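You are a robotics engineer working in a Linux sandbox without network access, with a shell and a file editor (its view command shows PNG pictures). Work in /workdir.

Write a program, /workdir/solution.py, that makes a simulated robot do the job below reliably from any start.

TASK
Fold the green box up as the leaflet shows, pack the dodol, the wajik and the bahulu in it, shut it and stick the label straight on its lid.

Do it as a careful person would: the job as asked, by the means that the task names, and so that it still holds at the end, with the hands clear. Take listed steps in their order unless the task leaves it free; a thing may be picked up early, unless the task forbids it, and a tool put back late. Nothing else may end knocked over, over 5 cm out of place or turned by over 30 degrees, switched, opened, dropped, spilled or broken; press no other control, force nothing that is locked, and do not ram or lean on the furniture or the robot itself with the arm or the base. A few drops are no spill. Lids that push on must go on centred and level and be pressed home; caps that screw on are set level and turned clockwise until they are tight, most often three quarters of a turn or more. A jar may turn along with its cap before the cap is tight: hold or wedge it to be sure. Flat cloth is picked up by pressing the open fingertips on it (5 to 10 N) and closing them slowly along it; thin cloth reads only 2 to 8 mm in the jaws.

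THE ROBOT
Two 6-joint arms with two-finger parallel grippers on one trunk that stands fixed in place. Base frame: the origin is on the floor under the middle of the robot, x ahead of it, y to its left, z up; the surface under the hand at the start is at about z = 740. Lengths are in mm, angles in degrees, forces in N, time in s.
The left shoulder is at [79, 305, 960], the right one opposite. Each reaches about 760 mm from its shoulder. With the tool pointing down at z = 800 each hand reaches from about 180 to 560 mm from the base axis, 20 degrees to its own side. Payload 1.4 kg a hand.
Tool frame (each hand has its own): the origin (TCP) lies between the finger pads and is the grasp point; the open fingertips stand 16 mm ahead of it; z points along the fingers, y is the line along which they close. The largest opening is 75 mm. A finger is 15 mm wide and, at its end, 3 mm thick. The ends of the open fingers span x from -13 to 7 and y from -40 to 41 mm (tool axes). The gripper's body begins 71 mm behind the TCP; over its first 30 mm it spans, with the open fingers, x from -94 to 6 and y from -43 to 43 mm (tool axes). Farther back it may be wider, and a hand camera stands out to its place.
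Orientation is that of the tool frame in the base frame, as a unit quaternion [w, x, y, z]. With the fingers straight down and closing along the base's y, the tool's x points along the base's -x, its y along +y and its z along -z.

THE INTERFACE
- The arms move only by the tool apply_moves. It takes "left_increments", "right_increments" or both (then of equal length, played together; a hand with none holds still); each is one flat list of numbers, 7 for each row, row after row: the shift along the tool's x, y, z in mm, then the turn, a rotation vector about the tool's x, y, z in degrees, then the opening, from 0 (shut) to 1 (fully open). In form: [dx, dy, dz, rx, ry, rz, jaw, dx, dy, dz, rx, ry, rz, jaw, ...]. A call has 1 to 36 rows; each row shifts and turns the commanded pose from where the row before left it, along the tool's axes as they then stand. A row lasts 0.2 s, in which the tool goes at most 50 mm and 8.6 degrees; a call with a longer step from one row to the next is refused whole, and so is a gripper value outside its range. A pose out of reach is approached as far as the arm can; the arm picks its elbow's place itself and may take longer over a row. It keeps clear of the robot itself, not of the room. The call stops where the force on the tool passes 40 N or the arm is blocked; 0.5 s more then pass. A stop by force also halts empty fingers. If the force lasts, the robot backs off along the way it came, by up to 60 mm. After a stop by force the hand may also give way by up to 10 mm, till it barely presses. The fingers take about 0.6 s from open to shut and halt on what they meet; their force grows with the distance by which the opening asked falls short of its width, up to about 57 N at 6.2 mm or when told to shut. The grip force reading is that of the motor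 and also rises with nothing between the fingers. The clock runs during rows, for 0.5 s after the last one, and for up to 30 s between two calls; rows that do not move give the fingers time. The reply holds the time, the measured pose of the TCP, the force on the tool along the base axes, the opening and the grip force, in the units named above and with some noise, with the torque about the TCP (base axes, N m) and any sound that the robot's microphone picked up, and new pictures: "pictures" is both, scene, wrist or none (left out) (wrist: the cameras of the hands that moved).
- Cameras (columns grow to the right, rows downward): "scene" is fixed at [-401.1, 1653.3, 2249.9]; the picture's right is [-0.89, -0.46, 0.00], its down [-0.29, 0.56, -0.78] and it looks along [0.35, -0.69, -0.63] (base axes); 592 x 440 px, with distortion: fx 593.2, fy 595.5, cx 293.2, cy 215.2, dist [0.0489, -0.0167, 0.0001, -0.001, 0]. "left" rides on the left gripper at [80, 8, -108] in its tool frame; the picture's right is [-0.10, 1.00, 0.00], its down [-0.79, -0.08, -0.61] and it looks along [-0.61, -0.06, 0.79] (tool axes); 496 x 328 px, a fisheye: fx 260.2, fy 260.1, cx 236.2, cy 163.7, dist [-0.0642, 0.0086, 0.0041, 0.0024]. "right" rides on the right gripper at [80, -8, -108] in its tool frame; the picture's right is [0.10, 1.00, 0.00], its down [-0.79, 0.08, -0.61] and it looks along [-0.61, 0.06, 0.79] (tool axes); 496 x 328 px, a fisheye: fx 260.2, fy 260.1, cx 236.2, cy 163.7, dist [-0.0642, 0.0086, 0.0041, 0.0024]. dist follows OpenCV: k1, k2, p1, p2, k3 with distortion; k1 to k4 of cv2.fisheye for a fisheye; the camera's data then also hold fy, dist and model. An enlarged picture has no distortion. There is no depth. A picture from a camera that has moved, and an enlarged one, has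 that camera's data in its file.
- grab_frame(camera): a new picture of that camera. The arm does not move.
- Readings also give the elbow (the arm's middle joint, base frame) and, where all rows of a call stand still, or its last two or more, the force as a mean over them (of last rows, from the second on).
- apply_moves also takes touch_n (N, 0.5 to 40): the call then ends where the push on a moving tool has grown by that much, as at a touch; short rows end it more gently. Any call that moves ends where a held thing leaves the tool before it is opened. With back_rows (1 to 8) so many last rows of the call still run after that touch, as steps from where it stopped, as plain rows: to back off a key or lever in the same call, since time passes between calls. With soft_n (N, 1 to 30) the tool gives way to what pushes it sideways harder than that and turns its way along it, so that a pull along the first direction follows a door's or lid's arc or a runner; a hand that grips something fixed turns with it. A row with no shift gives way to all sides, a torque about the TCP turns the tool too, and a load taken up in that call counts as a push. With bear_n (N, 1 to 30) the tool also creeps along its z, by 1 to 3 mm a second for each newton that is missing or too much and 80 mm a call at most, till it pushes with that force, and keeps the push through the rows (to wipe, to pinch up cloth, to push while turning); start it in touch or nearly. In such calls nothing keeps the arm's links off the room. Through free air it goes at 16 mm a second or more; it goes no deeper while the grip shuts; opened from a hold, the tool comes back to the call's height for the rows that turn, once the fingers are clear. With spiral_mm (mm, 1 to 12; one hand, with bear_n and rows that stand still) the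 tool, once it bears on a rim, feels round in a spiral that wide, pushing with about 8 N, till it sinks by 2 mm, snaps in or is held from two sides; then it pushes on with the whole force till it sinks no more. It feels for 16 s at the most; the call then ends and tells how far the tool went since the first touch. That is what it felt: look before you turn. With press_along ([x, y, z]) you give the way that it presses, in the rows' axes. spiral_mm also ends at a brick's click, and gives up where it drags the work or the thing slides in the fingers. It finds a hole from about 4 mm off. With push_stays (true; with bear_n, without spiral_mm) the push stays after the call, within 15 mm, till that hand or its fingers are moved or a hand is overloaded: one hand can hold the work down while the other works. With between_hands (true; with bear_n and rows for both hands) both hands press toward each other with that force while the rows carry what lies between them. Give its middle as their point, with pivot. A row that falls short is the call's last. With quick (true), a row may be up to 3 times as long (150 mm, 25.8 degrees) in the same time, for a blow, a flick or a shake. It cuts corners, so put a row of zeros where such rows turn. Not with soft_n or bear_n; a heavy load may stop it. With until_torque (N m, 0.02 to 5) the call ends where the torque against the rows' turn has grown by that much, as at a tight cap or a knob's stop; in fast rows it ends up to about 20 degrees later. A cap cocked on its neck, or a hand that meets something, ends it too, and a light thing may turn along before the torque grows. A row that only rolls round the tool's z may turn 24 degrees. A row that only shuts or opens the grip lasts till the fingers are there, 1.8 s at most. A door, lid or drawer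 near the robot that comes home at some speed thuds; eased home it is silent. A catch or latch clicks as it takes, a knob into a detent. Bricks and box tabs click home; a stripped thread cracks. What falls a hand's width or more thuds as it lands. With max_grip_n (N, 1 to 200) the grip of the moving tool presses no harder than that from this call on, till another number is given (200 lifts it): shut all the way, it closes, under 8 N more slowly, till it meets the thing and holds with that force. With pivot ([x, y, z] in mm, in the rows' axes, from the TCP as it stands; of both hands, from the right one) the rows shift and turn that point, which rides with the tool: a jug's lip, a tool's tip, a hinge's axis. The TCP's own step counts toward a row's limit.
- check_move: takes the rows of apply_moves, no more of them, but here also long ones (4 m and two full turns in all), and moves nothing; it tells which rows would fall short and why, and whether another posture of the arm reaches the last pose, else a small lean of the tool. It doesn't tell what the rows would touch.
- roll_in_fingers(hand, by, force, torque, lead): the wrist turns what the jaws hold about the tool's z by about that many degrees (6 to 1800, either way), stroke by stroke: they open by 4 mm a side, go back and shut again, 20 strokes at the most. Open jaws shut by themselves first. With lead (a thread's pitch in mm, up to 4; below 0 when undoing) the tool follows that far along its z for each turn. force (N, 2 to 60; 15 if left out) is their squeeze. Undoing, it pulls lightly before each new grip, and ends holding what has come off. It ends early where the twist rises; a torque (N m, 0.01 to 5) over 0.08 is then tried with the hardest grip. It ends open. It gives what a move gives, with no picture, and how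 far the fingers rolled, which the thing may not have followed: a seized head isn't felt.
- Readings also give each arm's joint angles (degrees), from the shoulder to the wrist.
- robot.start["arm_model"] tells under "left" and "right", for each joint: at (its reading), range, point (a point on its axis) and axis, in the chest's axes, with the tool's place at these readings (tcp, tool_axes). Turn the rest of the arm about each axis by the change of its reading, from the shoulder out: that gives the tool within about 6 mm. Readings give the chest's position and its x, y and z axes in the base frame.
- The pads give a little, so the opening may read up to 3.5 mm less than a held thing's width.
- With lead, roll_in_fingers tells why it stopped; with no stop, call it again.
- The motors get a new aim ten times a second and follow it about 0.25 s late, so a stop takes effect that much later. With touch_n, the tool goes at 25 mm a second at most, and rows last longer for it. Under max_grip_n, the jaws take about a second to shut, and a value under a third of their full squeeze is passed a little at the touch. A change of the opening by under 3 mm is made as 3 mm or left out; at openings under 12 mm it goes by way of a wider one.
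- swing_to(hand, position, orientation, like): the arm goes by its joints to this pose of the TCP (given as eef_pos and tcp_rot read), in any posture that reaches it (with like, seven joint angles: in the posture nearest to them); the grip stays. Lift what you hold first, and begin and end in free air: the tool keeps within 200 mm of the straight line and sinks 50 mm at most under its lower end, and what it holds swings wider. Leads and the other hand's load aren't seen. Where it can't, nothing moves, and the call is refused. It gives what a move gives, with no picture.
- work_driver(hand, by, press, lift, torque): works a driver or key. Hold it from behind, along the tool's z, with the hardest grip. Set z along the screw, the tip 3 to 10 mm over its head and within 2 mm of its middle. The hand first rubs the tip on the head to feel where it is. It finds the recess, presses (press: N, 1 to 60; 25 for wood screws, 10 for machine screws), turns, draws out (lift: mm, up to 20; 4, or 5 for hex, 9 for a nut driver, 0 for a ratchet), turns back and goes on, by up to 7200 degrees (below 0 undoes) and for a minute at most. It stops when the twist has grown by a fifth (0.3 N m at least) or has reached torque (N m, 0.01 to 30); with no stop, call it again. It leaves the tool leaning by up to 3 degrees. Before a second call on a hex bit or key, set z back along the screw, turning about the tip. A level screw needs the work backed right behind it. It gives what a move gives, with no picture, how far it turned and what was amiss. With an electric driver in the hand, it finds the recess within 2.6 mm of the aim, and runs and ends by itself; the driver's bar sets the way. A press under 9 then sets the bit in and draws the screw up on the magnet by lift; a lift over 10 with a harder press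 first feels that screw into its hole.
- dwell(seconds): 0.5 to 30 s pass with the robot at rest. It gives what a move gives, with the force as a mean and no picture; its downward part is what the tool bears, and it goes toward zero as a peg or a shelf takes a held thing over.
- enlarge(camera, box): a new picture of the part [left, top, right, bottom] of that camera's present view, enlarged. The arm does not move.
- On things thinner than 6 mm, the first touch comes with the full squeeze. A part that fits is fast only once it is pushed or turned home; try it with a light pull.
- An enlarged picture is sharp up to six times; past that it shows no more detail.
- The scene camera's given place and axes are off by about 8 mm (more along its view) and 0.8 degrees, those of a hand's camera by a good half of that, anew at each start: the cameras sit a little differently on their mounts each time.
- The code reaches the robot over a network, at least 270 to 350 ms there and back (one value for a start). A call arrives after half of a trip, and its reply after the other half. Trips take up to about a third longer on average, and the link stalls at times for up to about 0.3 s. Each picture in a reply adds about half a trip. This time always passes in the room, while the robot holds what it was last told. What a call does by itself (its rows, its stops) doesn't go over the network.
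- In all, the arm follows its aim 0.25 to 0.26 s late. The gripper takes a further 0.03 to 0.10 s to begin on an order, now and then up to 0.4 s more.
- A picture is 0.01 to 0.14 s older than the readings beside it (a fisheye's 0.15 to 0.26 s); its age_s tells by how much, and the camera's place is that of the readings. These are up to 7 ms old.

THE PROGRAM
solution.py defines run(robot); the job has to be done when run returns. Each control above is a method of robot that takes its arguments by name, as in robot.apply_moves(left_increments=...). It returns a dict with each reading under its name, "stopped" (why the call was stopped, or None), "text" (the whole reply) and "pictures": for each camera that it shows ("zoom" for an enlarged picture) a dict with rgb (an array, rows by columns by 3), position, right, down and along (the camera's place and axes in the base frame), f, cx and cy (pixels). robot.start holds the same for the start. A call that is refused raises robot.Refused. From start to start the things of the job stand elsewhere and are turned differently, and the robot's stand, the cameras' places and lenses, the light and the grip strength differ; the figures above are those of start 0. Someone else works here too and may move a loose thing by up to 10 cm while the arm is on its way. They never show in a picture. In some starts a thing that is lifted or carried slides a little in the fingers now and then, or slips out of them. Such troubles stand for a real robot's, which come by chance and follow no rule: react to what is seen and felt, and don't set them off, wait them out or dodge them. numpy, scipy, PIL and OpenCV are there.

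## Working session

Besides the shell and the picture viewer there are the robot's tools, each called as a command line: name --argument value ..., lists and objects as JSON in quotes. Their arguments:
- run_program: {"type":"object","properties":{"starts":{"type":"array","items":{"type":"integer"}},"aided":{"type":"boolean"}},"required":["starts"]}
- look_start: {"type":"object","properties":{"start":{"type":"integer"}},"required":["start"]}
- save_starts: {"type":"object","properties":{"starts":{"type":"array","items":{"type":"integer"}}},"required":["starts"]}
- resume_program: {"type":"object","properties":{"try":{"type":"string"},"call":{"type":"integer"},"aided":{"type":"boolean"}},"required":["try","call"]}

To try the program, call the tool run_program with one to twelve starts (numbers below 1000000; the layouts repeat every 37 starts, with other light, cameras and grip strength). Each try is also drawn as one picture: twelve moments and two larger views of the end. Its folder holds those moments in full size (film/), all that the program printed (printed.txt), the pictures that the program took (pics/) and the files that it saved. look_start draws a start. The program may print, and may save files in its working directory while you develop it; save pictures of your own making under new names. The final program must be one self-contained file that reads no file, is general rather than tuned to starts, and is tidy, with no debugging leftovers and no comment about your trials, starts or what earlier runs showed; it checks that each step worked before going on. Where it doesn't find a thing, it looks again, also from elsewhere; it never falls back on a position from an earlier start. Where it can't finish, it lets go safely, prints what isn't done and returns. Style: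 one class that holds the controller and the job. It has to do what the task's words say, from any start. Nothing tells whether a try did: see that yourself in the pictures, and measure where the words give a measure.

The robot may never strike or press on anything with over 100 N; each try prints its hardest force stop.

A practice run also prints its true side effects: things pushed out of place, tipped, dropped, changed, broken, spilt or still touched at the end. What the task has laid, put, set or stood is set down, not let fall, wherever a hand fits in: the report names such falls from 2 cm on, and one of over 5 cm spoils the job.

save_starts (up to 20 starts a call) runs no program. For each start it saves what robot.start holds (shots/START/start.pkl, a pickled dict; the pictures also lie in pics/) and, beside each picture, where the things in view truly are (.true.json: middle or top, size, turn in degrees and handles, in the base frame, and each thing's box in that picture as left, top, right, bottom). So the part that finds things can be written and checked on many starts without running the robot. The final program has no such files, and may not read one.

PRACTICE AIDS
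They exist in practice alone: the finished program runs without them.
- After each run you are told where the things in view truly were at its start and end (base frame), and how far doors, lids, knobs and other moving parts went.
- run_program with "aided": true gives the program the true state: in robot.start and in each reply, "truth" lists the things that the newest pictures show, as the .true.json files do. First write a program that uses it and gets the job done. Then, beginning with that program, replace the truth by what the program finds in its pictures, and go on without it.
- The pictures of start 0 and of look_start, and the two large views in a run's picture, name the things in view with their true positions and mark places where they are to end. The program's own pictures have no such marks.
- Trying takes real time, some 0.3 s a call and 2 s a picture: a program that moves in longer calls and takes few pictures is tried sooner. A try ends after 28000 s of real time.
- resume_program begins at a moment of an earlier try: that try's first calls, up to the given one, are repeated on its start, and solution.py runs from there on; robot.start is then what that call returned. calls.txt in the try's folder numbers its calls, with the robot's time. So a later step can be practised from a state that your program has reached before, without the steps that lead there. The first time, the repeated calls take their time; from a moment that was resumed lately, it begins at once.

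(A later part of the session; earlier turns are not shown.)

View /workdir/v/m.png

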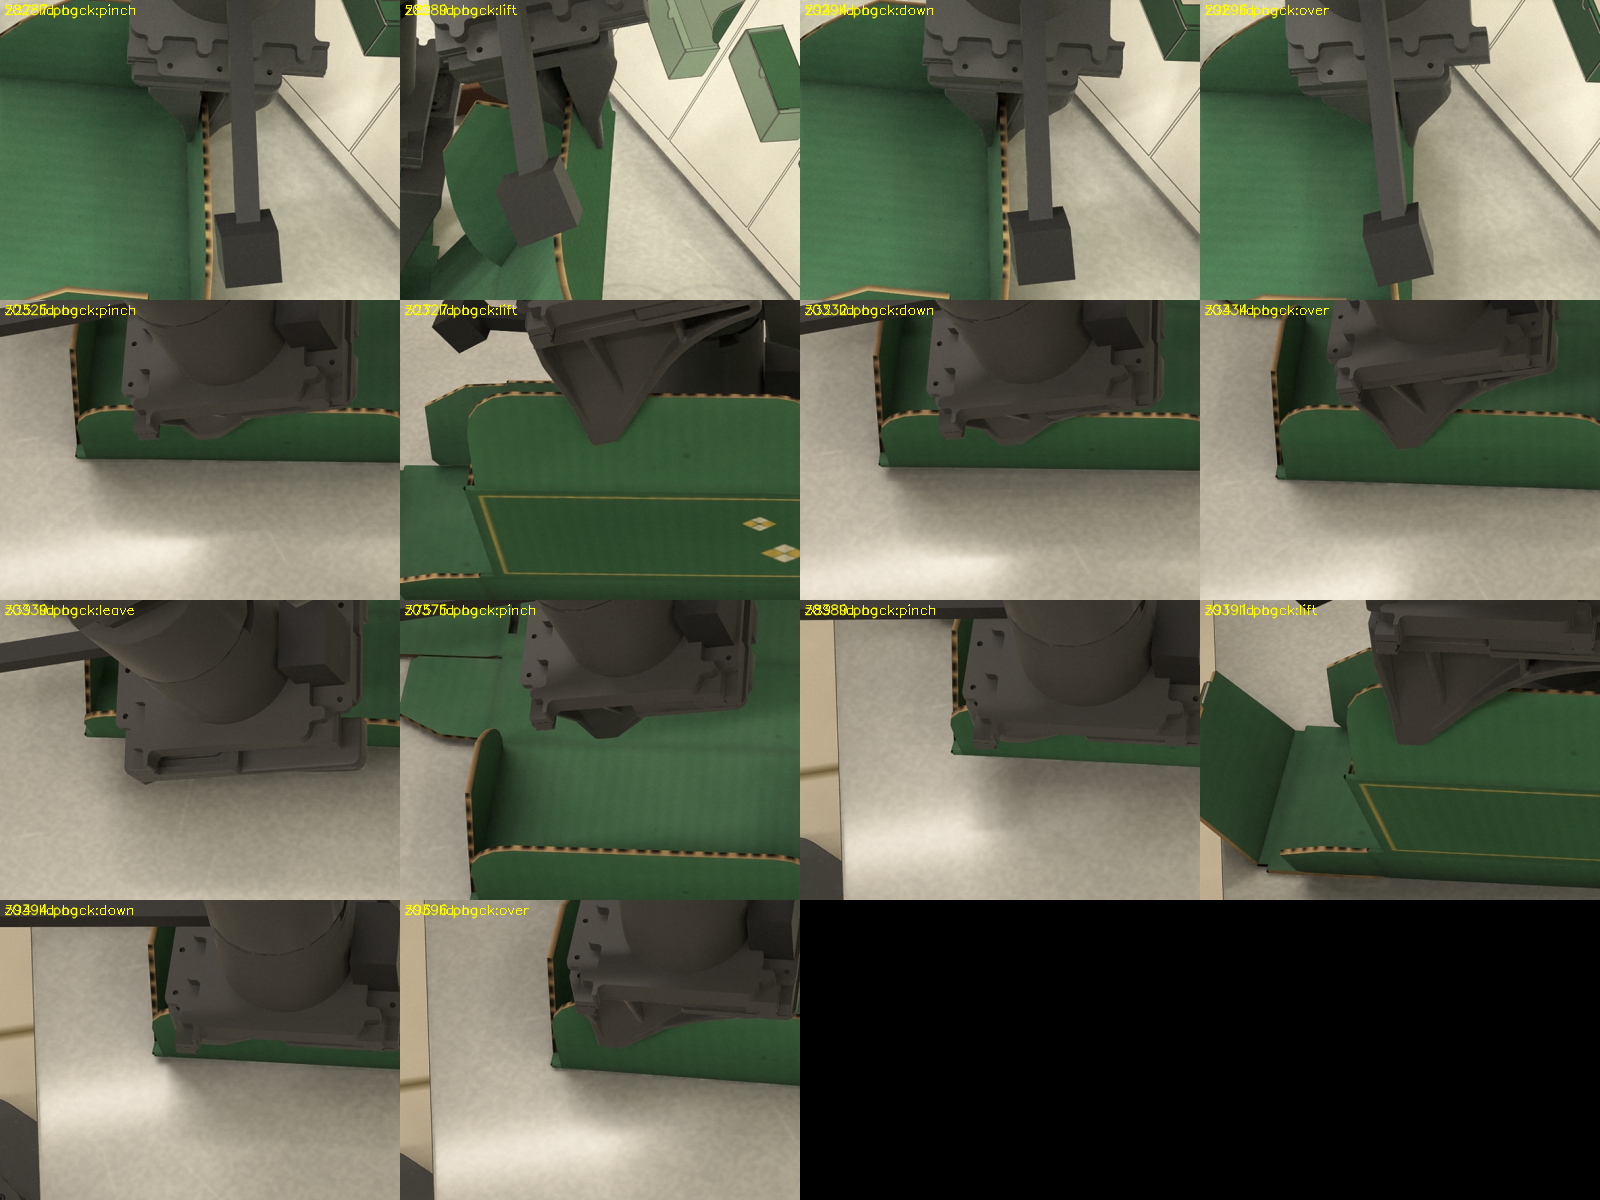

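```bash
cd /workdir; for n in 8 22 19 2 4 5 13 25; do echo "## $n"; python3 blk.py runs/026_start$n 'lid back|back wall' 'bw|l|tf' 5 | grep -E '^\[[0-9]+\] (lift|down|over|leave)' | sed -E 's/\| [lr] tip[^|]*w[0-9]+ B/B/; s/t=[0-9]+ //' ; done
```

```text
## 8
[231] lift | r tip[45 116 182] err[-0 1 0] F[1 1 -1] w2 B378,11,742,-140,0 bw=59 l=9 tf=36.3
[234] down | r tip[44 220 34] err[-1 7 1] F[-1 4 1] w2 B378,11,742,-140,1 l=-2 tf=90.8
[236] over | r tip[40 205 50] err[-5 59 14] F[-1 14 1] w2 B375,16,744,-138,1 l=-2 tf=96.6
[258] lift | r tip[-35 112 170] err[-1 -1 -9] F[-0 2 -3] w2 B351,48,745,-138,2 l=7 tf=31.9
[263] down | r tip[-33 217 33] err[1 7 3] F[1 3 2] w2 B351,48,742,-138,0 l=-2 tf=82.5
[265] over | r tip[-30 203 47] err[3 59 14] F[3 11 2] w2 B348,55,742,-140,0 l=-2 tf=87.2
[279] lift | r tip[46 114 181] err[-0 -6 -3] F[0 -0 -4] w2 B337,77,742,-142,0 bw=66 l=4 tf=19.7
[284] down | r tip[49 225 35 ] err[2 10 2] F[-0 5 2] w2 B338,76,741,-142,0 bw=5 l=-2 tf=75.9
[286] over | r tip[46 202 40 ] err[-0 52 2] F[-3 14 1 ] w2 B330,92,741,-143,0 bw=6 l=-2 tf=84.6
## 22
[477] lift | r tip[-7 111 169] err[0 -3 -4] F[-1 2 -3] w2 B389,-42,741,-102,0 l=9 tf=48.2
[482] down | r tip[-9 218 30] err[-1 9 4] F[-0 5 0] w1 B390,-42,741,-101,0 bw=6 l=-2 tf=101.9
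[484] over | r tip[-8 200 71] err[-1 57 41] F[1 11 3] w2 B389,-42,741,-102,0 bw=21 tf=97.5
[559] lift | r tip[53 118 176] err[2 4 -0] F[-3 2 1] w1 B338,-14,741,-122,0 bw=58 l=5 tf=41.9
[564] down | r tip[53 215 28] err[2 6 1] F[-0 4 5] w1 B337,-14,741,-122,0 bw=1 l=-2 tf=91.7
[566] over | r tip[49 197 45] err[-1 53 14] F[-0 10 0] w2 B331,-8,741,-121,0 bw=7 l=-2 tf=96.9
[571] leave | r tip[51 201 88] err[0 -4 -1] F[0 -0 -1] w34 B305,17,741,-122,0 bw=13 l=-1 tf=61.1
[656] lift | r tip[-35 102 179] err[3 -9 -8] F[-1 1 -2] w1 B304,2,746,-111,2 l=5 tf=30.3
[661] down | r tip[-33 215 44] err[5 5 5] F[0 5 2] w2 B303,2,745,-111,2 l=-2 tf=83.7
[663] over | r tip[-35 202 71] err[3 57 29] F[3 11 2] w2 B303,2,743,-112,1 l=-1 tf=84.3
[699] lift | r tip[-6 111 177] err[-0 2 0] F[-2 2 0 ] w1 B302,34,742,-112,0 l=5 tf=52.3
[702] down | r tip[-6 210 29] err[-0 5 1] F[1 4 2] w1 B301,34,742,-112,0 l=-1 tf=104.5
[704] over | r tip[ 5 186 49] err[11 48 17] F[2 11 1] w2 B287,43,743,-117,1 tf=106.3
## 19
[255] lift | r tip[43 125 176] err[-0 3 -1] F[1 4 -1] w2 B424,127,741,164,0 bw=59 l=9 tf=25.7
[259] down | r tip[43 226 24] err[-0 8 -2] F[1 6 1] w2 B424,127,741,164,0 bw=1 l=-2 tf=81.3
[261] over | r tip[45 206 24] err[1 54 -6] F[1 14 8] w2 B431,138,741,163,0 bw=1 l=-2 tf=92.1
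[396] lift | r tip[51 131 168] err[0 6 -6 ] F[2 1 -0] w2 B443,47,741,-142,0 bw=58 l=6 tf=27.8
[400] down | r tip[50 226 19] err[0 7 -4 ] F[-0 3 1] w2 B443,47,741,-142,0 bw=1 l=-2 tf=78.9
[402] over | r tip[52 214 26] err[2 61 -0] F[-2 14 0] w2 B443,52,741,-144,0 bw=3 l=-2 tf=86.9
## 2
[507] lift | r tip[-4 111 171] err[0 -2 -3] F[0 2 -2 ] w2 B248,-198,742,-91,0 l=9 tf=47.5
[512] down | r tip[-3 215 27] err[0 7 0] F[0 2 1] w2 B249,-198,742,-91,0 bw=5 l=-2 tf=102.5
[596] lift | r tip[-9 116 176] err[-1 2 1] F[-0 4 0] w2 B352,-118,742,-111,0 l=6 tf=52.4
[601] down | r tip[-8 216 28] err[-0 7 1] F[-0 6 1] w2 B352,-118,741,-111,0 bw=2 l=-1 tf=106.1
[603] over | r tip[-3 198 63 ] err[4 55 32] F[3 12 2] w2 B347,-116,741,-113,0 bw=14 l=-0 tf=103.8
[618] lift | r tip[-56 115 173] err[-0 0 -2] F[-0 2 -0] w2 B325,-100,742,-118,0 bw=62 l=6 tf=35.3
[621] down | r tip[-57 219 26] err[-0 8 -0] F[-2 6 0] w2 B325,-100,741,-118,0 l=-2 tf=90.3
[623] over | r tip[-54 203 50] err[2 59 20] F[3 13 3] w2 B320,-95,742,-120,0 l=-1 tf=92.0
[639] lift | r tip[56 115 175] err[1 -0 -0] F[-3 2 0] w2 B303,-73,742,-124,0 bw=62 l=6 tf=35.3
[642] down | r tip[56 217 24] err[-0 7 -1] F[0 5 0] w2 B304,-73,741,-124,0 bw=2 l=-2 tf=90.9
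[644] over | r tip[44 192 42] err[-11 48 13 ] F[-2 13 1] w2 B289,-59,741,-122,0 bw=8 l=-1 tf=94.1
[649] leave | r tip[57 197 86] err[1 -8 -2] F[0 -0 -1] w34 B264,-27,741,-125,0 bw=13 l=-2 tf=54.4
## 4
[326] lift | r tip[-13 117 188] err[-0 1 0] F[3 1 -1] w2 B414,-33,742,-150,0 bw=59 l=9 tf=38.0
[329] down | r tip[-15 222 45] err[-3 8 6] F[0 3 2] w2 B414,-33,741,-150,0 bw=4 l=-2 tf=89.6
[331] over | r tip[-14 196 55] err[-2 49 12] F[2 11 0] w2 B410,-17,741,-152,0 bw=7 l=-2 tf=96.1
[336] leave | r tip[-17 207 108] err[-6 -4 6] F[-0 0 0 ] w34 B394,25,741,-153,0 bw=9 l=-2 tf=59.6
[395] lift | r tip[42 99 174] err[-3 -16 -17] F[ 2 -0 -12] w2 B387,44,744,-150,1 bw=72 l=5 tf=21.7
[400] down | r tip[48 225 50] err[5 15 10 ] F[4 7 2] w2 B386,34,741,-149,0 bw=16 l=-2 tf=77.7
[402] over | r tip[60 197 58 ] err[18 53 12] F[5 12 4] w2 B386,54,742,-156,0 bw=18 l=-2 tf=83.3
## 5
[288] lift | l tip[-55 127 173] err[-1 4 -3] F[-1 3 -2 ] w2 B525,65,742,48,0 bw=58 l=8 tf=27.6
[293] down | l tip[-55 227 23] err[-1 8 -3] F[1 5 2] w2 B525,65,741,48,0 l=-2 tf=80.6
[295] over | l tip[-57 214 23] err[-3 61 -6] F[1 12 7] w2 B529,61,742,49,0 bw=1 l=-2 tf=93.1
[300] leave | l tip[-56 226 87 ] err[-2 0 1 ] F[0 0 -1] w34 B574,19,742,48,0 bw=7 l=-1 tf=45.2
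[329] lift | l tip[-47 130 173] err[-1 9 -7] F[-1 6 -3] w2 B565,15,742,47,0 bw=57 l=6 tf=32.2
[334] down | l tip[-47 225 26] err[-1 8 -3] F[-0 5 0] w2 B565,15,742,47,0 bw=1 l=-2 tf=80.9
[336] over | l tip[-46 217 26 ] err[-0 66 -8] F[0 13 8 ] w2 B566,14,742,47,0 bw=1 l=-2 tf=93.6
[481] lift | l tip[ 8 136 174] err[1 3 -0] F[-2 4 -1] w2 B530,-13,748,24,7 bw=55 l=6 tf=25.3
[485] down | l tip[ 7 238 17] err[0 9 -6] F[-2 5 1] w2 B530,-13,741,24,0 bw=4 l=-2 tf=77.8
[487] over | l tip[ 5 204 13] err[-1 42 -13] F[-1 11 1] w2 B545,-39,741,25,0 bw=3 l=-2 tf=86.8
[492] leave | l tip[ 5 232 81 ] err[-1 -1 -1] F[-0 0 -1] w34 B553,-64,741,24,0 bw=12 l=-1 tf=45.6
[509] lift | l tip[-47 136 170] err[-1 9 -4] F[-1 5 -2] w2 B553,-62,741,25,0 bw=57 l=6 tf=32.0
[513] down | l tip[-46 229 23] err[-0 7 -0] F[-3 8 9] w2 B553,-62,741,25,0 bw=1 l=-2 tf=81.8
[515] over | l tip[-47 221 23] err[-1 65 -4] F[-1 13 13] w2 B553,-62,741,25,0 bw=1 l=-2 tf=95.1
## 13
[295] lift | r tip[48 125 170 ] err[0 6 -4] F[4 0 -2] w2 B357,-5,741,-136,0 bw=57 l=9 tf=39.4
[299] down | r tip[49 221 22] err[1 8 -2] F[2 4 1] w2 B357,-5,741,-136,0 bw=1 l=-2 tf=91.8
[301] over | r tip[45 200 35] err[-2 53 7] F[-1 11 1] w2 B349,8,742,-136,0 bw=6 l=-2 tf=96.7
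[306] leave | r tip[48 203 80] err[0 -4 -7] F[1 -1 -2] w34 B330,42,741,-137,0 bw=13 l=-1 tf=52.5
[349] lift | r tip[-2 122 167] err[1 3 -7 ] F[5 2 -2 ] w2 B347,46,741,-155,0 bw=60 l=6 tf=27.0
[354] down | r tip[-3 221 20] err[0 7 -3 ] F[-1 4 1] w2 B347,46,741,-155,0 bw=2 l=-2 tf=77.9
[356] over | r tip[-1 201 18] err[2 53 -8] F[-0 11 -0] w2 B342,60,741,-156,0 bw=1 l=-2 tf=89.2
[361] leave | r tip[-4 217 79] err[0 -2 -3] F[0 -1 -1] w34 B327,97,741,-156,0 bw=8 l=-2 tf=46.1
[394] lift | r tip[50 146 168] err[3 10 -4] F[2 2 0] w2 B345,94,741,-165,0 bw=56 l=6 tf=32.8
[399] down | r tip[51 238 22] err[4 8 0] F[2 5 11] w2 B345,93,741,-166,0 bw=1 l=-2 tf=79.4
[401] over | r tip[51 227 22] err[4 63 -2] F[3 15 10] w2 B345,96,741,-166,0 bw=1 l=-2 tf=93.7
## 25
[326] lift | r tip[18 120 187] err[0 -2 2 ] F[2 2 -3] w2 B436,8,741,169,0 bw=61 l=8 tf=23.5
[331] down | r tip[19 227 37] err[1 7 2] F[1 4 1] w2 B436,7,741,169,0 bw=3 l=-2 tf=79.3
[333] over | r tip[22 206 33] err[4 52 -5 ] F[1 11 1] w2 B440,19,741,167,0 bw=1 l=-2 tf=92.1
[338] leave | r tip[15 226 102] err[-3 -1 8] F[0 -0 -0] w34 B450,54,741,167,0 bw=10 l=-1 tf=53.6
[390] lift | r tip[54 123 178] err[2 0 -0] F[1 2 -3] w2 B425,-39,741,166,0 bw=61 l=6 tf=25.7
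[393] down | r tip[54 226 27] err[1 7 -0] F[1 4 1] w2 B425,-39,741,166,0 bw=2 l=-2 tf=78.9
[395] over | r tip[58 195 26] err[5 42 -5] F[1 12 2] w2 B433,-17,741,165,0 bw=1 l=-2 tf=90.1
[400] leave | r tip[51 222 91] err[-0 -3 4] F[0 -1 -1] w34 B441,11,741,166,0 bw=9 l=-1 tf=49.4
[451] lift | r tip[22 118 184] err[-1 -0 2] F[2 2 -4] w2 B447,56,741,157,0 bw=62 l=6 tf=24.4
[456] down | r tip[23 223 29] err[-0 7 -1] F[2 7 1] w2 B447,56,741,157,0 bw=1 l=-2 tf=81.6
[458] over | r tip[24 206 29] err[0 56 -4] F[0 14 4] w2 B452,65,741,156,0 bw=1 l=-2 tf=92.8
```

```bash
cd /workdir; python3 - <<'E'
import glob,re
mn={}
for f in glob.glob('runs/*/out.txt'):
    for l in open(f):
        if re.match(r'\[\d+\]',l):
            for k,v in re.findall(r' ([a-z]+)=(-?[0-9.]+)',l):
                if k=='t': continue
                mn.setdefault(k,[]).append((float(v),f[5:-8]))
for k,v in mn.items():
    v.sort(); print(k,v[:4],v[-2:])
E
cat sim/par.py
```

```text
liw [(-2.0, '017_start9'), (-0.6, '024_start8'), (0.5, '012_start9'), (0.6, '011_start9')] [(108.2, '026_start25'), (109.1, '026_start19')]
low [(-1.3, '024_start19'), (0.4, '016_start9'), (0.4, '016_start9'), (0.6, '024_start19')] [(141.5, '017_start9'), (141.7, '017_start9')]
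lwt [(-2.4, '017_start9'), (-2.3, '017_start9'), (-2.2, '017_start9'), (-1.7, '017_start9')] [(15.3, '024_start19'), (21.0, '024_start9')]
fw [(0.6, '026_start8'), (0.7, '026_start19'), (0.7, '026_start19'), (0.7, '026_start19')] [(149.3, '024_start8'), (158.8, '020_start157')]
riw [(0.6, '024_start19'), (0.6, '024_start8'), (0.8, '024_start19'), (1.0, '024_start8')] [(154.5, '025_start23'), (154.5, '025_start23')]
rwt [(-4.5, '024_start19'), (-3.4, '024_start19'), (-2.9, '025_start23'), (-1.7, '024_start19')] [(26.1, '025_start23'), (27.9, '024_start19')]
lbe [(-11.8, '026_start8'), (0.6, '024_start8'), (0.6, '024_start8'), (0.6, '024_start8')] [(1.7, '026_start9'), (4.6, '026_start22')]
lfe [(-70.9, '020_start157'), (-40.3, '020_start157'), (-40.3, '020_start157'), (-40.3, '020_start157')] [(1.4, '026_start2'), (1.8, '026_start2')]
row [(-1.4, '024_start19'), (-1.3, '024_start19'), (-1.0, '026_start13'), (-0.8, '026_start13')] [(99.2, '025_start23'), (100.6, '025_start23')]
llw [(0.6, '024_start19'), (0.6, '024_start19'), (0.6, '024_start19'), (0.6, '024_start19')] [(152.5, '024_start8'), (168.5, '024_start22')]
tf [(0.6, '026_start5'), (0.6, '026_start5'), (0.6, '026_start5'), (0.6, '026_start5')] [(157.2, '024_start9'), (161.1, '024_start8')]
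l [(-3.0, '026_start9'), (-2.6, '026_start5'), (-2.5, '026_start25'), (-2.4, '024_start22')] [(14.2, '026_start23'), (18.3, '026_start23')]
rlw [(-1.4, '024_start19'), (-1.4, '024_start19'), (-1.4, '024_start19'), (-1.4, '024_start19')] [(156.9, '024_start22'), (166.4, '026_start2')]
bw [(-7.4, '026_start23'), (-5.7, '024_start22'), (-5.7, '024_start22'), (-5.7, '024_start22')] [(66.1, '026_start8'), (72.7, '026_start4')]
rbe [(0.6, '017_start9'), (0.6, '024_start22'), (0.6, '024_start22'), (0.6, '024_start22')] [(6.5, '026_start23'), (9.4, '017_start9')]
rfe [(-70.9, '020_start157'), (-40.3, '020_start157'), (-40.3, '020_start157'), (-40.3, '020_start157')] [(6.6, '026_start2'), (10.7, '026_start9')]
CARD_DENSITY, MU_CARD, MU_FINGER, MU_PAD, PAD, IMPRATIO, LIMITS, INNER_END = 190, .5, .55, 1.0, 30, 10, (-150, 170), 227.5
FEEDER_OFF = (0, 42.5, -75)
FEEDER = [(cube((-59, -59, 0), (59, 61, 74.9)), (50, 52, 58))]
LEAFLETS = {}
LEAFLET = [(carry(swing(np.zeros(3), Y, 25.), cube((0, -150, 0), (4, 150, 220))), (200, 200, 195))]
def crease(s, a, dt):
    p = s.peak = np.clip(s.peak, a - 15, a + 15); s.peak += (a - p) * dt / 10 * (abs(a - .6 * p) > .4 * abs(p) + 6)
    s.m.qpos_spring[s.ca] = np.radians(.6 * s.peak) if not RATCHET else np.radians(ratchet(s, a, dt)); s.m.jnt_stiffness[s.cj] = 0.75e-3 * s.clen * [3.5 if "top" in k else 1 for k in s.cn]
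RATCHET = True
def ratchet(s, a, dt):
    r = s.rest
    r = np.where(a > 15, np.maximum(r, .6 * (a - 15)), np.where(a < -15, np.minimum(r, .6 * (a + 15)), r))
    r = r + np.where(a > 0, np.maximum(.6 * a - r, 0), np.minimum(.6 * a - r, 0)) * dt / 10 * (abs(a - r) > 4)
    s.rest = r; return r
def extras(s):
    m, d = s.m, s.d
    for h in HANDS:
        e = m.equality(h + ' tab').id
        if not d.eq_active[e]:
            p = np.array([-SIDE[h] * 227.5, 0, 1.5]); w = carry(inv(s.B('floor')) @ s.B(h + ' inner'), p)
            if abs(w[0]) > 89 and w[2] < 9 and abs(w[0]) < 100:
                m.eq_data[e, :3] = p / 1e3; m.eq_data[e, 3:6] = w / 1e3; d.eq_active[e] = 1; s.sounds.append('click')
    st = vars(s).setdefault('lab', ['feeder', s.label0])
    for h in HANDS:
        T = s.B(h); w = d.joint(h + 'f1').qpos[0] * 2e3
        if st[0] == 'feeder' and w < 1.5 and norm(T[:3, 3] - carry(st[1], (0, -25, 0))) < 12: st[0] = h
        elif st[0] == h:
            st[1] = T @ pose(np.c_[X, Z, -Y], (0, 0, 23))
            if w > 8: st[:] = 'lid', pose(aimed(Z, np.cross(T[:3, 2], Z)), T[:3, 3] * (1, 1, 0) + unit(T[:3, 2] * (1, 1, 0)) * 23 + Z * (743.3 if T[2, 3] < 775 else 806.5))
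    a = m.jnt_qposadr[m.body('label').jntadr[0]]; d.qpos[a:a + 3] = st[1][:3, 3] / 1e3; d.qpos[a + 3:a + 7] = Rotation.from_matrix(st[1][:3, :3]).as_quat()[[3, 0, 1, 2]]; a = m.jnt_dofadr[m.body('label').jntadr[0]]; d.qvel[a:a + 6] = 0
```

```bash
cd /workdir
cat src/50_pack.py
```

```text
    # ---------------------------------------------------------------- packing

    def sweet_step(self, title, name, places, costs, jaws, grips=None):
        """A hand comes down to a sweet at one of some places (box frame), changes its opening and goes up again."""
        leans, offsets = choices(GRIP_LEANS, GRIP_OFFSETS)
        k, grip = choices(range(len(places)), range(len(leans)) if grips is None else grips)
        lean = leans[grip]
        goals = places[k] @ placed(spin(Z, 90) @ spin(Y, 180 + lean), np.c_[0 * lean, offsets[grip], 3 + 0 * lean],
                                   np.c_[6.3 * np.sign(lean), 0 * lean, 0 * lean])
        lift = shift(0, 0, 85 if title == "put" else 55)
        step = self.step(f"{title} the {name}", self.put, costs[k] + abs(lean) / 4 + abs(offsets[grip]) / 3, (name, *self.packed),
                         above=[to(lift @ goals, jaw=jaws[0])], near=[to(shift(0, 0, 24) @ goals, step=25)], down=[to(goals, step=8)],
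                         jaw=[to(jaw=jaws[1], rows=2)], up=[to(shift(0, 0, 24) @ goals, step=12), to(lift @ goals, step=25)])
        step.grips, step.name = grip, name
        return step

    def takes(self, name, askew=False):
        """The jobs that take a sweet off the table, the best first. Askew, the fingers turn it as they close."""
        yaw, roll = choices((0, 16, -16, 32, -32), (0, 9, -9)) if askew else np.zeros((2, 1))
        turns = pose(spin(Z, yaw) @ spin(Y, roll), np.outer(abs(roll) / 2.6, Z))
        places = inv(self.box) @ self.things[name][1] @ np.vstack([turns, pose(spin(Z, 180)) @ turns])
        step = self.sweet_step("take", name, places, np.tile(abs(yaw) / 2 + abs(roll), 2), (OPEN if askew else 68, SWEET[0]))
        return sorted((job for h in HANDS for job in self.variants(step, h, self.box, 0, 90)), key=lambda job: job.cost)

    def take(self, job):
        """Takes a sweet with a light grip, after a last look at it from above."""
        h, name = job.hand, job.step.name
        planned = self.things[name][1]
        self.approach(job)
        view = self.shoot(h)
        seen = view.found.get(name)
        if seen is None and self.sweet_at(view, name, carry(planned, np.outer((-34, -27, 27, 34), Y) + SWEET * Z)).sum() > 1:
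            seen = planned
        if seen is None or norm(seen[:3, 3] - planned[:3, 3]) > 20:
            raise Snag(f"the {name} is not where it was")
        turn = wrap(2 * (heading(seen) - heading(planned))) / 2
        job.place = planar(*seen[:2, 3], heading(planned) + turn) @ inv(planned) @ self.box
        for phase in ("near", "down"):
            self.play(job, phase)
            self.settle(h)
        self.arms[h].load = 30
        self.play(job, "jaw", max_grip_n=SWEET_GRIP)
        self.await_jaws(h)
        self.note(name, None)
        self.check_grip(h, name)
        self.play(job, "up")
        self.check_grip(h, name)

    def nudge_step(self, name, side, end):
        """Shut fingers push a sweet's long side, in the middle or at one end, to where it is easier to take."""
        place, shoulder = self.things[name][1], self.arms["left"].points[0]
        shares = np.array([0, 0.25, 0.5, 0.75, 1])
        moves = swing(-17 * end * Y, Z, 60 * side * end * shares) if end else shift(np.outer(shares, -70 * side * X))
        start, after = (carry(inv(place @ move), shoulder)[:2] for move in moves[[0, -1]])
        turns, tilts = uprights((20, 36, 50, 58))
        turns = spin(Z, np.degrees(np.arctan2(start[1], start[0]))) @ turns
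        balls, radii = carry(pose(turns, 8 * Z), self.fingers[:, :3]), self.fingers[:, 3]
        out = SWEET[0] / 2 + np.where(balls[..., 2] - radii < SWEET[2], radii - side * balls[..., 0], 0).max(1).clip(max=13)
        goals = inv(self.box) @ place @ pose(turns, carry(moves, np.c_[side * out, 29 * end + 0 * out, 8 + 0 * out]))
        clear = shift((inv(self.box) @ place)[:3, 0] * side * 7) @ goals[0]
        costs = tilts / 12 + out / 8 + max(norm(after) - 560, 260 - norm(after), 0) / 2 + abs(unit(after)[0]) * (8 if norm(after) < 625 else -12)
        step = self.step("push the " + name, self.nudge, costs, (name,), above=[to(shift(0, 0, 40) @ clear, jaw=0)], near=[to(clear, step=12)],
                         push=[to(goal, step=9) for goal in goals], leave=[to(shift(0, 0, 50) @ goals[-1])])
        step.name, step.aim = name, place @ moves[-1]
        return step if norm(after) < max(norm(start), 610) else None

    def free_sweet(self, name):
        """Pushes a sweet that can't be taken as it lies, or moves the box away from it."""
        steps = [self.nudge_step(name, side, end) for side in (1, -1) for end in (1, 0, -1)]
        jobs = [self.arrange(step, self.box) for step in steps if step]
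        if any(jobs):
            return self.nudge(min(filter(None, jobs), key=lambda job: job.step.costs[job.hand][job.index]))
        self.obstacles[name] = block(self.things[name][1], np.array([170, 170, 200]))
        self.advance([(0, self.spread_step(0))], move=True)

    def nudge(self, job):
        self.approach(job)
        self.play(job, "near", max_grip_n=200)
        self.settle(job.hand)
        self.play(job, "push")
        self.note(job.step.name, job.step.aim)
        self.play(job, "leave")

    def check_grip(self, h, name):
        if not SWEET[0] - 8 < self.width(h) < SWEET[0] + 5:
            self.arms[h].load = 0
            raise Snag(f"the {name} is not in the fingers")

    def sweet_at(self, view, name, points):
        """Whether a view shows a sweet's wrapper at each of some points."""
        return sample(np.float32(self.wrappers(view)[name]), project(view.camera, carry(inv(self.eye(view)), points)), 0) > 0.5

    def slipped(self, job, view):
        """How far the sweet has slid along itself in the fingers, from where its nearer end is seen."""
        h, step = job.hand, job.step
        sweet = self.where(h) @ inv(step.goals[job.index, 2]) @ step.places[job.index]
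        way = np.sign(carry(inv(sweet), self.eye(view)[:3, 3])[1])
        offs = np.arange(-18.0, 19)
        height = SWEET[2] * (abs(carry(inv(sweet), self.eye(view)[:3, 3])[1]) < SWEET[1] / 2)
        seen = self.sweet_at(view, step.name, carry(sweet, np.outer(way * (SWEET[1] / 2 + offs), Y) + height * Z))
        return sweet[:3, 1] * way * (offs[seen].max() + 0.5 if seen.any() else 0)

    def put(self, job):
        """Sets down the sweet that a hand carries."""
        h, a = job.hand, self.arms[job.hand]
        self.begin(job)
        self.check_grip(h, job.step.name)
        job.place = shift(-self.slipped(job, self.shoot(h)) * (1, 1, 0)) @ job.place
        self.play(job, "near")
        self.settle(h)
        self.check_grip(h, job.step.name)
        self.play(job, "down")
        self.move({h: to(force=-1.5 * Z, rows=2)})
        self.note(job.step.name, job.place @ job.step.places[job.index] @ shift(0, 0, -job.step.places[job.index, 2, 3]))
        a.load = 0
        self.play(job, "jaw")
        self.play(job, "up")

    def put_step(self, name, places, costs, takes):
        """The step that sets a sweet down at one of some places, with the grips by which it can be taken."""
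        places = np.vstack([places, places @ pose(spin(Z, 180))])
        grips = sorted({job.step.grips[job.index] for job in takes})
        step = self.sweet_step("put", name, places, np.tile(costs, 2), (SWEET[0], SWEET[0] + 9), grips)
        step.places = np.repeat(places, len(grips), 0)
        for h in HANDS:
            step.gaps[h][~np.isin(step.grips, [job.step.grips[job.index] for job in takes if job.hand == h])] = -1
        return step

    def free_spots(self):
        """Poses (box frame) on the free table near the left arm, and their costs."""
        x, y, yaw = choices(np.arange(self.table_edge + 80, 520, 45), range(120, 500, 45), range(0, 180, 45))
        places = planar(x, y, yaw)
        blocks = [*self.obstacles.values(), *self.box_slabs().values(), block(self.box, np.array([200, 110, 3]))]
        room = np.min([box_distance(carry(inv(frame), places[:, :3, 3] + 30 * Z), low - 200 * Z, high) for frame, low, high in blocks], 0)
        costs = abs(np.hypot(x - 60, y - 300) - 360) / 10 - np.minimum(room, 130) / 4
        best = np.argsort(costs + 999 * (room < 55))[:16]
        return inv(self.box) @ places[best], costs[best]

    def shift_sweet(self, take, put):
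        """Takes a sweet and sets it down. If that fails with it still held, sets it down on the table."""
        try:
            self.take(take)
            put.step.run(put)
        except Snag as snag:
            if self.arms[take.hand].load:
                with suppress(Snag):
                    self.check_grip(take.hand, take.step.name)
            self.recover(snag)
            self.inspect(take.hand, {})
            for step in (put.step, self.put_step(take.step.name, *self.free_spots(), [take])) * 2:
                step.gaps[take.hand][step.grips != take.step.grips[take.index]], step.gaps[OTHER[take.hand]][:] = -1, -1
                job = self.arms[take.hand].load and self.arrange(step, self.box)
                with suppress(Snag):
                    job and self.put(job)

    def spread_step(self, x):
        """Shut fingers go down between the sweets and open, to make room for one more."""
        y, flip, lean = choices((4, 14, -6), (1, -1), (0, 12, -12, 24, -24))
        goals = placed(spin(Z, 90 * flip) @ spin(Y, 180 + lean), np.c_[x + 0 * y, y, 8 + 0 * y],
                       np.c_[6.3 * np.sign(lean) - 4, 0 * y, 0 * y])
        return self.step("make room", self.play_all, abs(lean) / 4 + abs(y - 4), tuple(SWEETS), above=[to(shift(0, 0, 80) @ goals, jaw=OPEN)],
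                         near=[to(jaw=0, rows=3), to(shift(0, 0, 22) @ goals, step=25)], down=[to(goals, step=8)],
                         spread=[to(jaw=jaw, rows=2) for jaw in (20, 32, 44, 56)] + [to(jaw=40, rows=2), to(shift(0, 0, 80) @ goals)])

    def play_all(self, job):
        self.begin(job)
        for phase in list(job.step.phases)[1:]:
            self.play(job, phase, max_grip_n=200)
            if phase == "near":
                self.settle(job.hand)

    def pack(self, name):
        """One try at bringing a sweet into the box, or a step toward it. Tells whether it was there already."""
        if name in self.packed:
            return True
        if self.packed:
            self.view_inside()
        xs = np.arange(-34.0, 35)
        ends = [carry(spot, np.outer((-42, 0, 42), Y))[:, 0] for other, spot in self.packed.items() if other != name]
        room = np.min([abs(xs[:, None] - end).min(1) - SWEET[0] / 2 for end in ends] or [99 - xs], 0)
        x, room = xs[room.argmax()], room.max()
        if 6 < room < 30 and self.failures.get("make room", 0) < 3:
            self.advance([(0, self.spread_step(x))])
            return
        self.seek(name)
        if name in self.packed:
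            return
        takes = self.takes(name)
        slot = planar(x, 3, 0, 2 * HALF_CARD + SWEET[2] * (room < 26))
        step = takes and self.put_step(name, slot[None], np.zeros(1), takes)
        put = step and self.arrange(step, self.box)
        if not put and len(takes) > 14:
            return self.advance([(0, step)], move=True)
        if not put:
            takes = takes or self.takes(name, askew=True)
            put = takes and self.arrange(self.put_step(name, *self.free_spots(), takes[:6]), self.box)
        if not put:
            return self.free_sweet(name)
        self.shift_sweet(next(job for job in takes if job.hand == put.hand and job.step.grips[job.index] == put.step.grips[put.index]), put)
        self.seek(name)

    # ---------------------------------------------------------------- shutting

    def shut_step(self, tilt, start):
        """The rear finger swings the lid over; the front one bends the tuck in behind the front wall.

        A lid that leans far back is only stood up, while the other hand holds the box.
        """
        spot, flip, lean = choices((0, 24, -24, 48, -48), (1, -1), (0, 14, -14, 28, -28))
        x, costs = X * flip[:, None], abs(lean) / 4 + abs(spot) / 8 + abs(tilt) / 3
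        upright = aimed(-Z * cos(lean[:, None]) + x * sin(lean[:, None]), x)

        def at(lid, tuck=None, clear=0, up=0, press=0.6, **more):
            angles = {"back": np.interp(lid - start, (0, 25), (self.angles["back"], 90)), "lid": lid, "tuck": tuck or self.angles["tuck"]}
            frames, turn = self.folded(angles), spin(X, tilt + np.interp(lid, (46, 67, 70), (0, 13, 0)))
            along, normal, across = frames["lid"][:3, 1], frames["tuck"][:3, 2], turn @ Y
            corner = carry(frames["lid"], self.panels["tuck"].hinge * Y + HALF_CARD * Y)
            rear = corner - np.interp(lid, (-50, 26, 44, 70, 90), (13, 28, 42, 42, 22)) * (turn @ Z if along @ across > 0 else along)
            jaw = (rear - corner) @ normal / (across @ normal) if tuck else OPEN
            tip = np.c_[-6.3 * np.sign(lean), np.sign(upright[:, 1, 1]) * jaw / 2, 0 * lean]
            return to(placed(turn @ upright, rear + across * clear + Z * up + X * spot[:, None], tip), jaw=jaw, at=tip, angles=angles,
                      force=frames["lid"][:3, 2] * press, **more)

        first, last = min(start, 36), 25 if start < -35 else 44
        ways = dict(above=[at(first, None, 8, 70, 0)],
                    over=[at(first, None, 8, 0, 0)] + [at(lid) for lid in np.linspace(first, last, 2 + int((last - first) / 13))])
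        if start < -35:
            step = self.step("stand the lid up", self.push, costs, ("lid", "tuck"), True, **ways,
                             leave=[at(5, press=0), at(-10, None, 0, 55, 0)])
            step.after, step.holds, step.hold = {"lid": 0}, dict(over=3), 7.0
            step.mishaps = [{"lid": angle} for angle in (-40, -20, 15)]
            return step
        step = self.step(
            "shut the lid", self.shut, costs, ("lid", "tuck"), **ways,
            tuck=[at(lid, tuck, 3, rows=3) for lid, tuck in ((45, 98), (46, 122), (46, 150))],
            down=[at(lid, 150, 2, rows=2) for lid in (53, 60, 67)],
            home=[at(70, 110, rows=2), at(72, rows=3), at(82, rows=2), at(90, press=3, rows=2), at(90, press=14, rows=3), to(rows=2)],
            leave=[at(90, press=0, rows=2), at(90, None, 0, 60, 0)])
        step.after, step.disturbs, step.mishaps = {"lid": 90}, ["tuck"], [{"lid": angle} for angle in (30, 46, 60, 76)]
        return step

    def shut(self, job):
        self.begin(job)
        for phase in ("over", "tuck", "down", "home", "leave"):
            self.play(job, phase, max_grip_n=200)
            if phase == "over":
                self.settle(job.hand)

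    def press_step(self, title, points, force):
        """Shut fingertips press straight down on some points, one after the other."""
        turns, tilts = uprights()
        ways = []
        for point in points:
            ways += [to(pose(turns, point + 9 * Z), force=0 * Z, rows=2), to(pose(turns, point), force=-2 * Z),
                     to(force=-force * Z, rows=2), to(rows=2), to(pose(turns, point + 9 * Z), force=0 * Z, rows=2)]
        return self.step(title, self.play_all, tilts / 3, tuple(self.panels), above=[to(pose(turns, points[0] + 70 * Z), jaw=OPEN)],
                         near=[to(jaw=0, rows=3), to(pose(turns, points[0] + 15 * Z))], press=ways,
                         leave=[to(pose(turns, points[-1] + 70 * Z))])

    def shut_lid(self):
        """One try at shutting the lid, at a place where it can then be labelled. Tells whether it was shut already."""
        if self.angles["lid"] > 86:
            return True
        if self.angles["lid"] > 72 and not self.failures.get("press the lid home"):
            steps = [self.press_step("press the lid home", [LID - 40 * Y + x * X for x in (0, 55, -55)], 15)]
            steps[0].after = {"lid": 90}
        else:
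            steps = [self.lay_step(self.peels())]
            for start in (0, self.angles["lid"]) if self.angles["lid"] < -35 else (self.angles["lid"],):
                needs, steps = steps, [self.shut_step(tilt, start) for tilt in (0, -5)]
                for step in steps:
                    step.needs = needs
            self.failures.pop("press the lid home", 0)
        self.advance([(0, step) for step in steps])

    # ---------------------------------------------------------------- labelling

    @staticmethod
    def label_grips(places):
        """Poses of a hand that holds the end of a label at some places; their slopes, and which finger is below."""
        k, slope, flip = choices(range(len(places)), (45, 35, 55, 65), (1, -1))
        turns = aimed(Y * cos(slope[:, None]) - Z * sin(slope[:, None]), X * flip[:, None])
        return places[k], pose(turns, -LABEL_GRIP * Y), slope, flip

    def peel_step(self):
        """A hand pinches the end of the label that stands out from the feeder, and draws the label off."""
        places, grips, slopes, flips = self.label_grips((inv(self.box) @ self.things["label"][1])[None])
        step = self.step("peel the label", self.peel, abs(slopes - 40) / 2, ("label", "feeder"),
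                         above=[to(places @ grips @ shift(0, 0, -60), jaw=44)], near=[to(places @ grips @ shift(0, 0, -25))],
                         on=[to(places @ grips)], pinch=[to(jaw=22, rows=2), to(places @ grips @ shift(0, 0, -1), jaw=0, rows=4)],
                         off=[to(places @ shift(0, -back, up) @ grips, step=6) for back, up in ((6, 8), (18, 30), (30, 85))])
        step.flips = flips
        return step

    def peels(self):
        step = self.peel_step()
        return sorted((job for h in HANDS for job in self.variants(step, h, self.box, 0, 8)), key=lambda job: job.cost)

    def peel(self, job):
        h = job.hand
        self.approach(job)
        for phase in ("near", "on"):
            self.play(job, phase)
            self.settle(h)
        self.play(job, "pinch", max_grip_n=200)
        self.play(job, "off")

    def lay_step(self, peels, middle=LID):
        """The label's free end is set on the lid and the rest lowered after it; the other hand holds it while the fingers leave."""
        places, grips, slopes, flips = self.label_grips(planar(*middle[:2], np.array([0, 180]), middle[2]))
        free = LABEL[1] / 2 + LABEL_GRIP

        def at(angle, up=0, back=0, jaw=0, **more):
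            lifts = np.c_[0 * slopes, LABEL_DRAG + free * (1 - cos(angle)) - back + jaw / 2 * sin(slopes),
                          free * sin(angle) + up + (3 + jaw / 2) * cos(slopes)]
            return to(places @ shift(lifts) @ grips, jaw=jaw, **more)

        step = self.step("lay the label", self.lay, abs(slopes - 45) / 2, tuple(self.panels), True,
                         above=[at(slopes, 40, angles={"lid": 90, "tuck": 90})], near=[at(slopes, 12)],
                         down=[at(slopes * share, step=6) for share in (1, 0.75, 0.5, 0.25, 0)] + [to(force=-2 * Z, rows=2)],
                         leave=[at(0 * slopes, 1, 0, 20, force=0 * Z, rows=3), at(0 * slopes, 3, 34, 20, step=5), at(0 * slopes, 60, 50, 20)])
        step.spots, step.hold = [middle + (x, y, 0) for x in (0, 16, -16) for y in (-32, -22, 22, 32)], 7.0
        step.held_from = -4
        for h in HANDS:
            step.gaps[h][~np.isin(flips, [job.step.flips[job.index] for job in peels if job.hand == h])] = -1
        step.flips = flips
        return step

    def lay(self, job):
        self.begin(job)
        self.play(job, "near")
        self.settle(job.hand)
        self.play(job, "down")
        with suppress(Snag):
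            self.hold(job)
        self.play(job, "leave")
        self.end(job)

    def label_on_lid(self, middle=LID):
        """The label's pose in the box frame, if it is seen lying on the lid."""
        view = self.view_of("right", self.box @ shift(middle), np.r_[LABEL * 1.5, 0], (190, 260))
        if view and self.look("right", view):
            place = self.spot_label(view, carry(self.box, middle), 45, True)
            return None if place is None else inv(self.box) @ place
        return None

    def stick_label(self, middle=LID):
        """One try at taking the label to the lid and rubbing it on. Tells whether it is there."""
        self.seek_label()
        peels = self.peels()
        lay = self.arrange(self.lay_step(peels, middle), self.box)
        if not lay:
            raise Snag("the label can't be brought to the lid")
        self.peel(next(job for job in peels if job.hand == lay.hand and job.step.flips[job.index] == lay.step.flips[lay.index]))
        self.lay(lay)
        place = self.label_on_lid(middle)
        if place is not None:
            spots = carry(place, [(x, y, 0) for x, y in ((0, 0), (-19, 29), (19, 29), (19, 0), (19, -29), (-19, -29), (-19, 0))])
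            self.advance([(0, self.press_step("press the label on", spots, 7))])
        return place is not None
```

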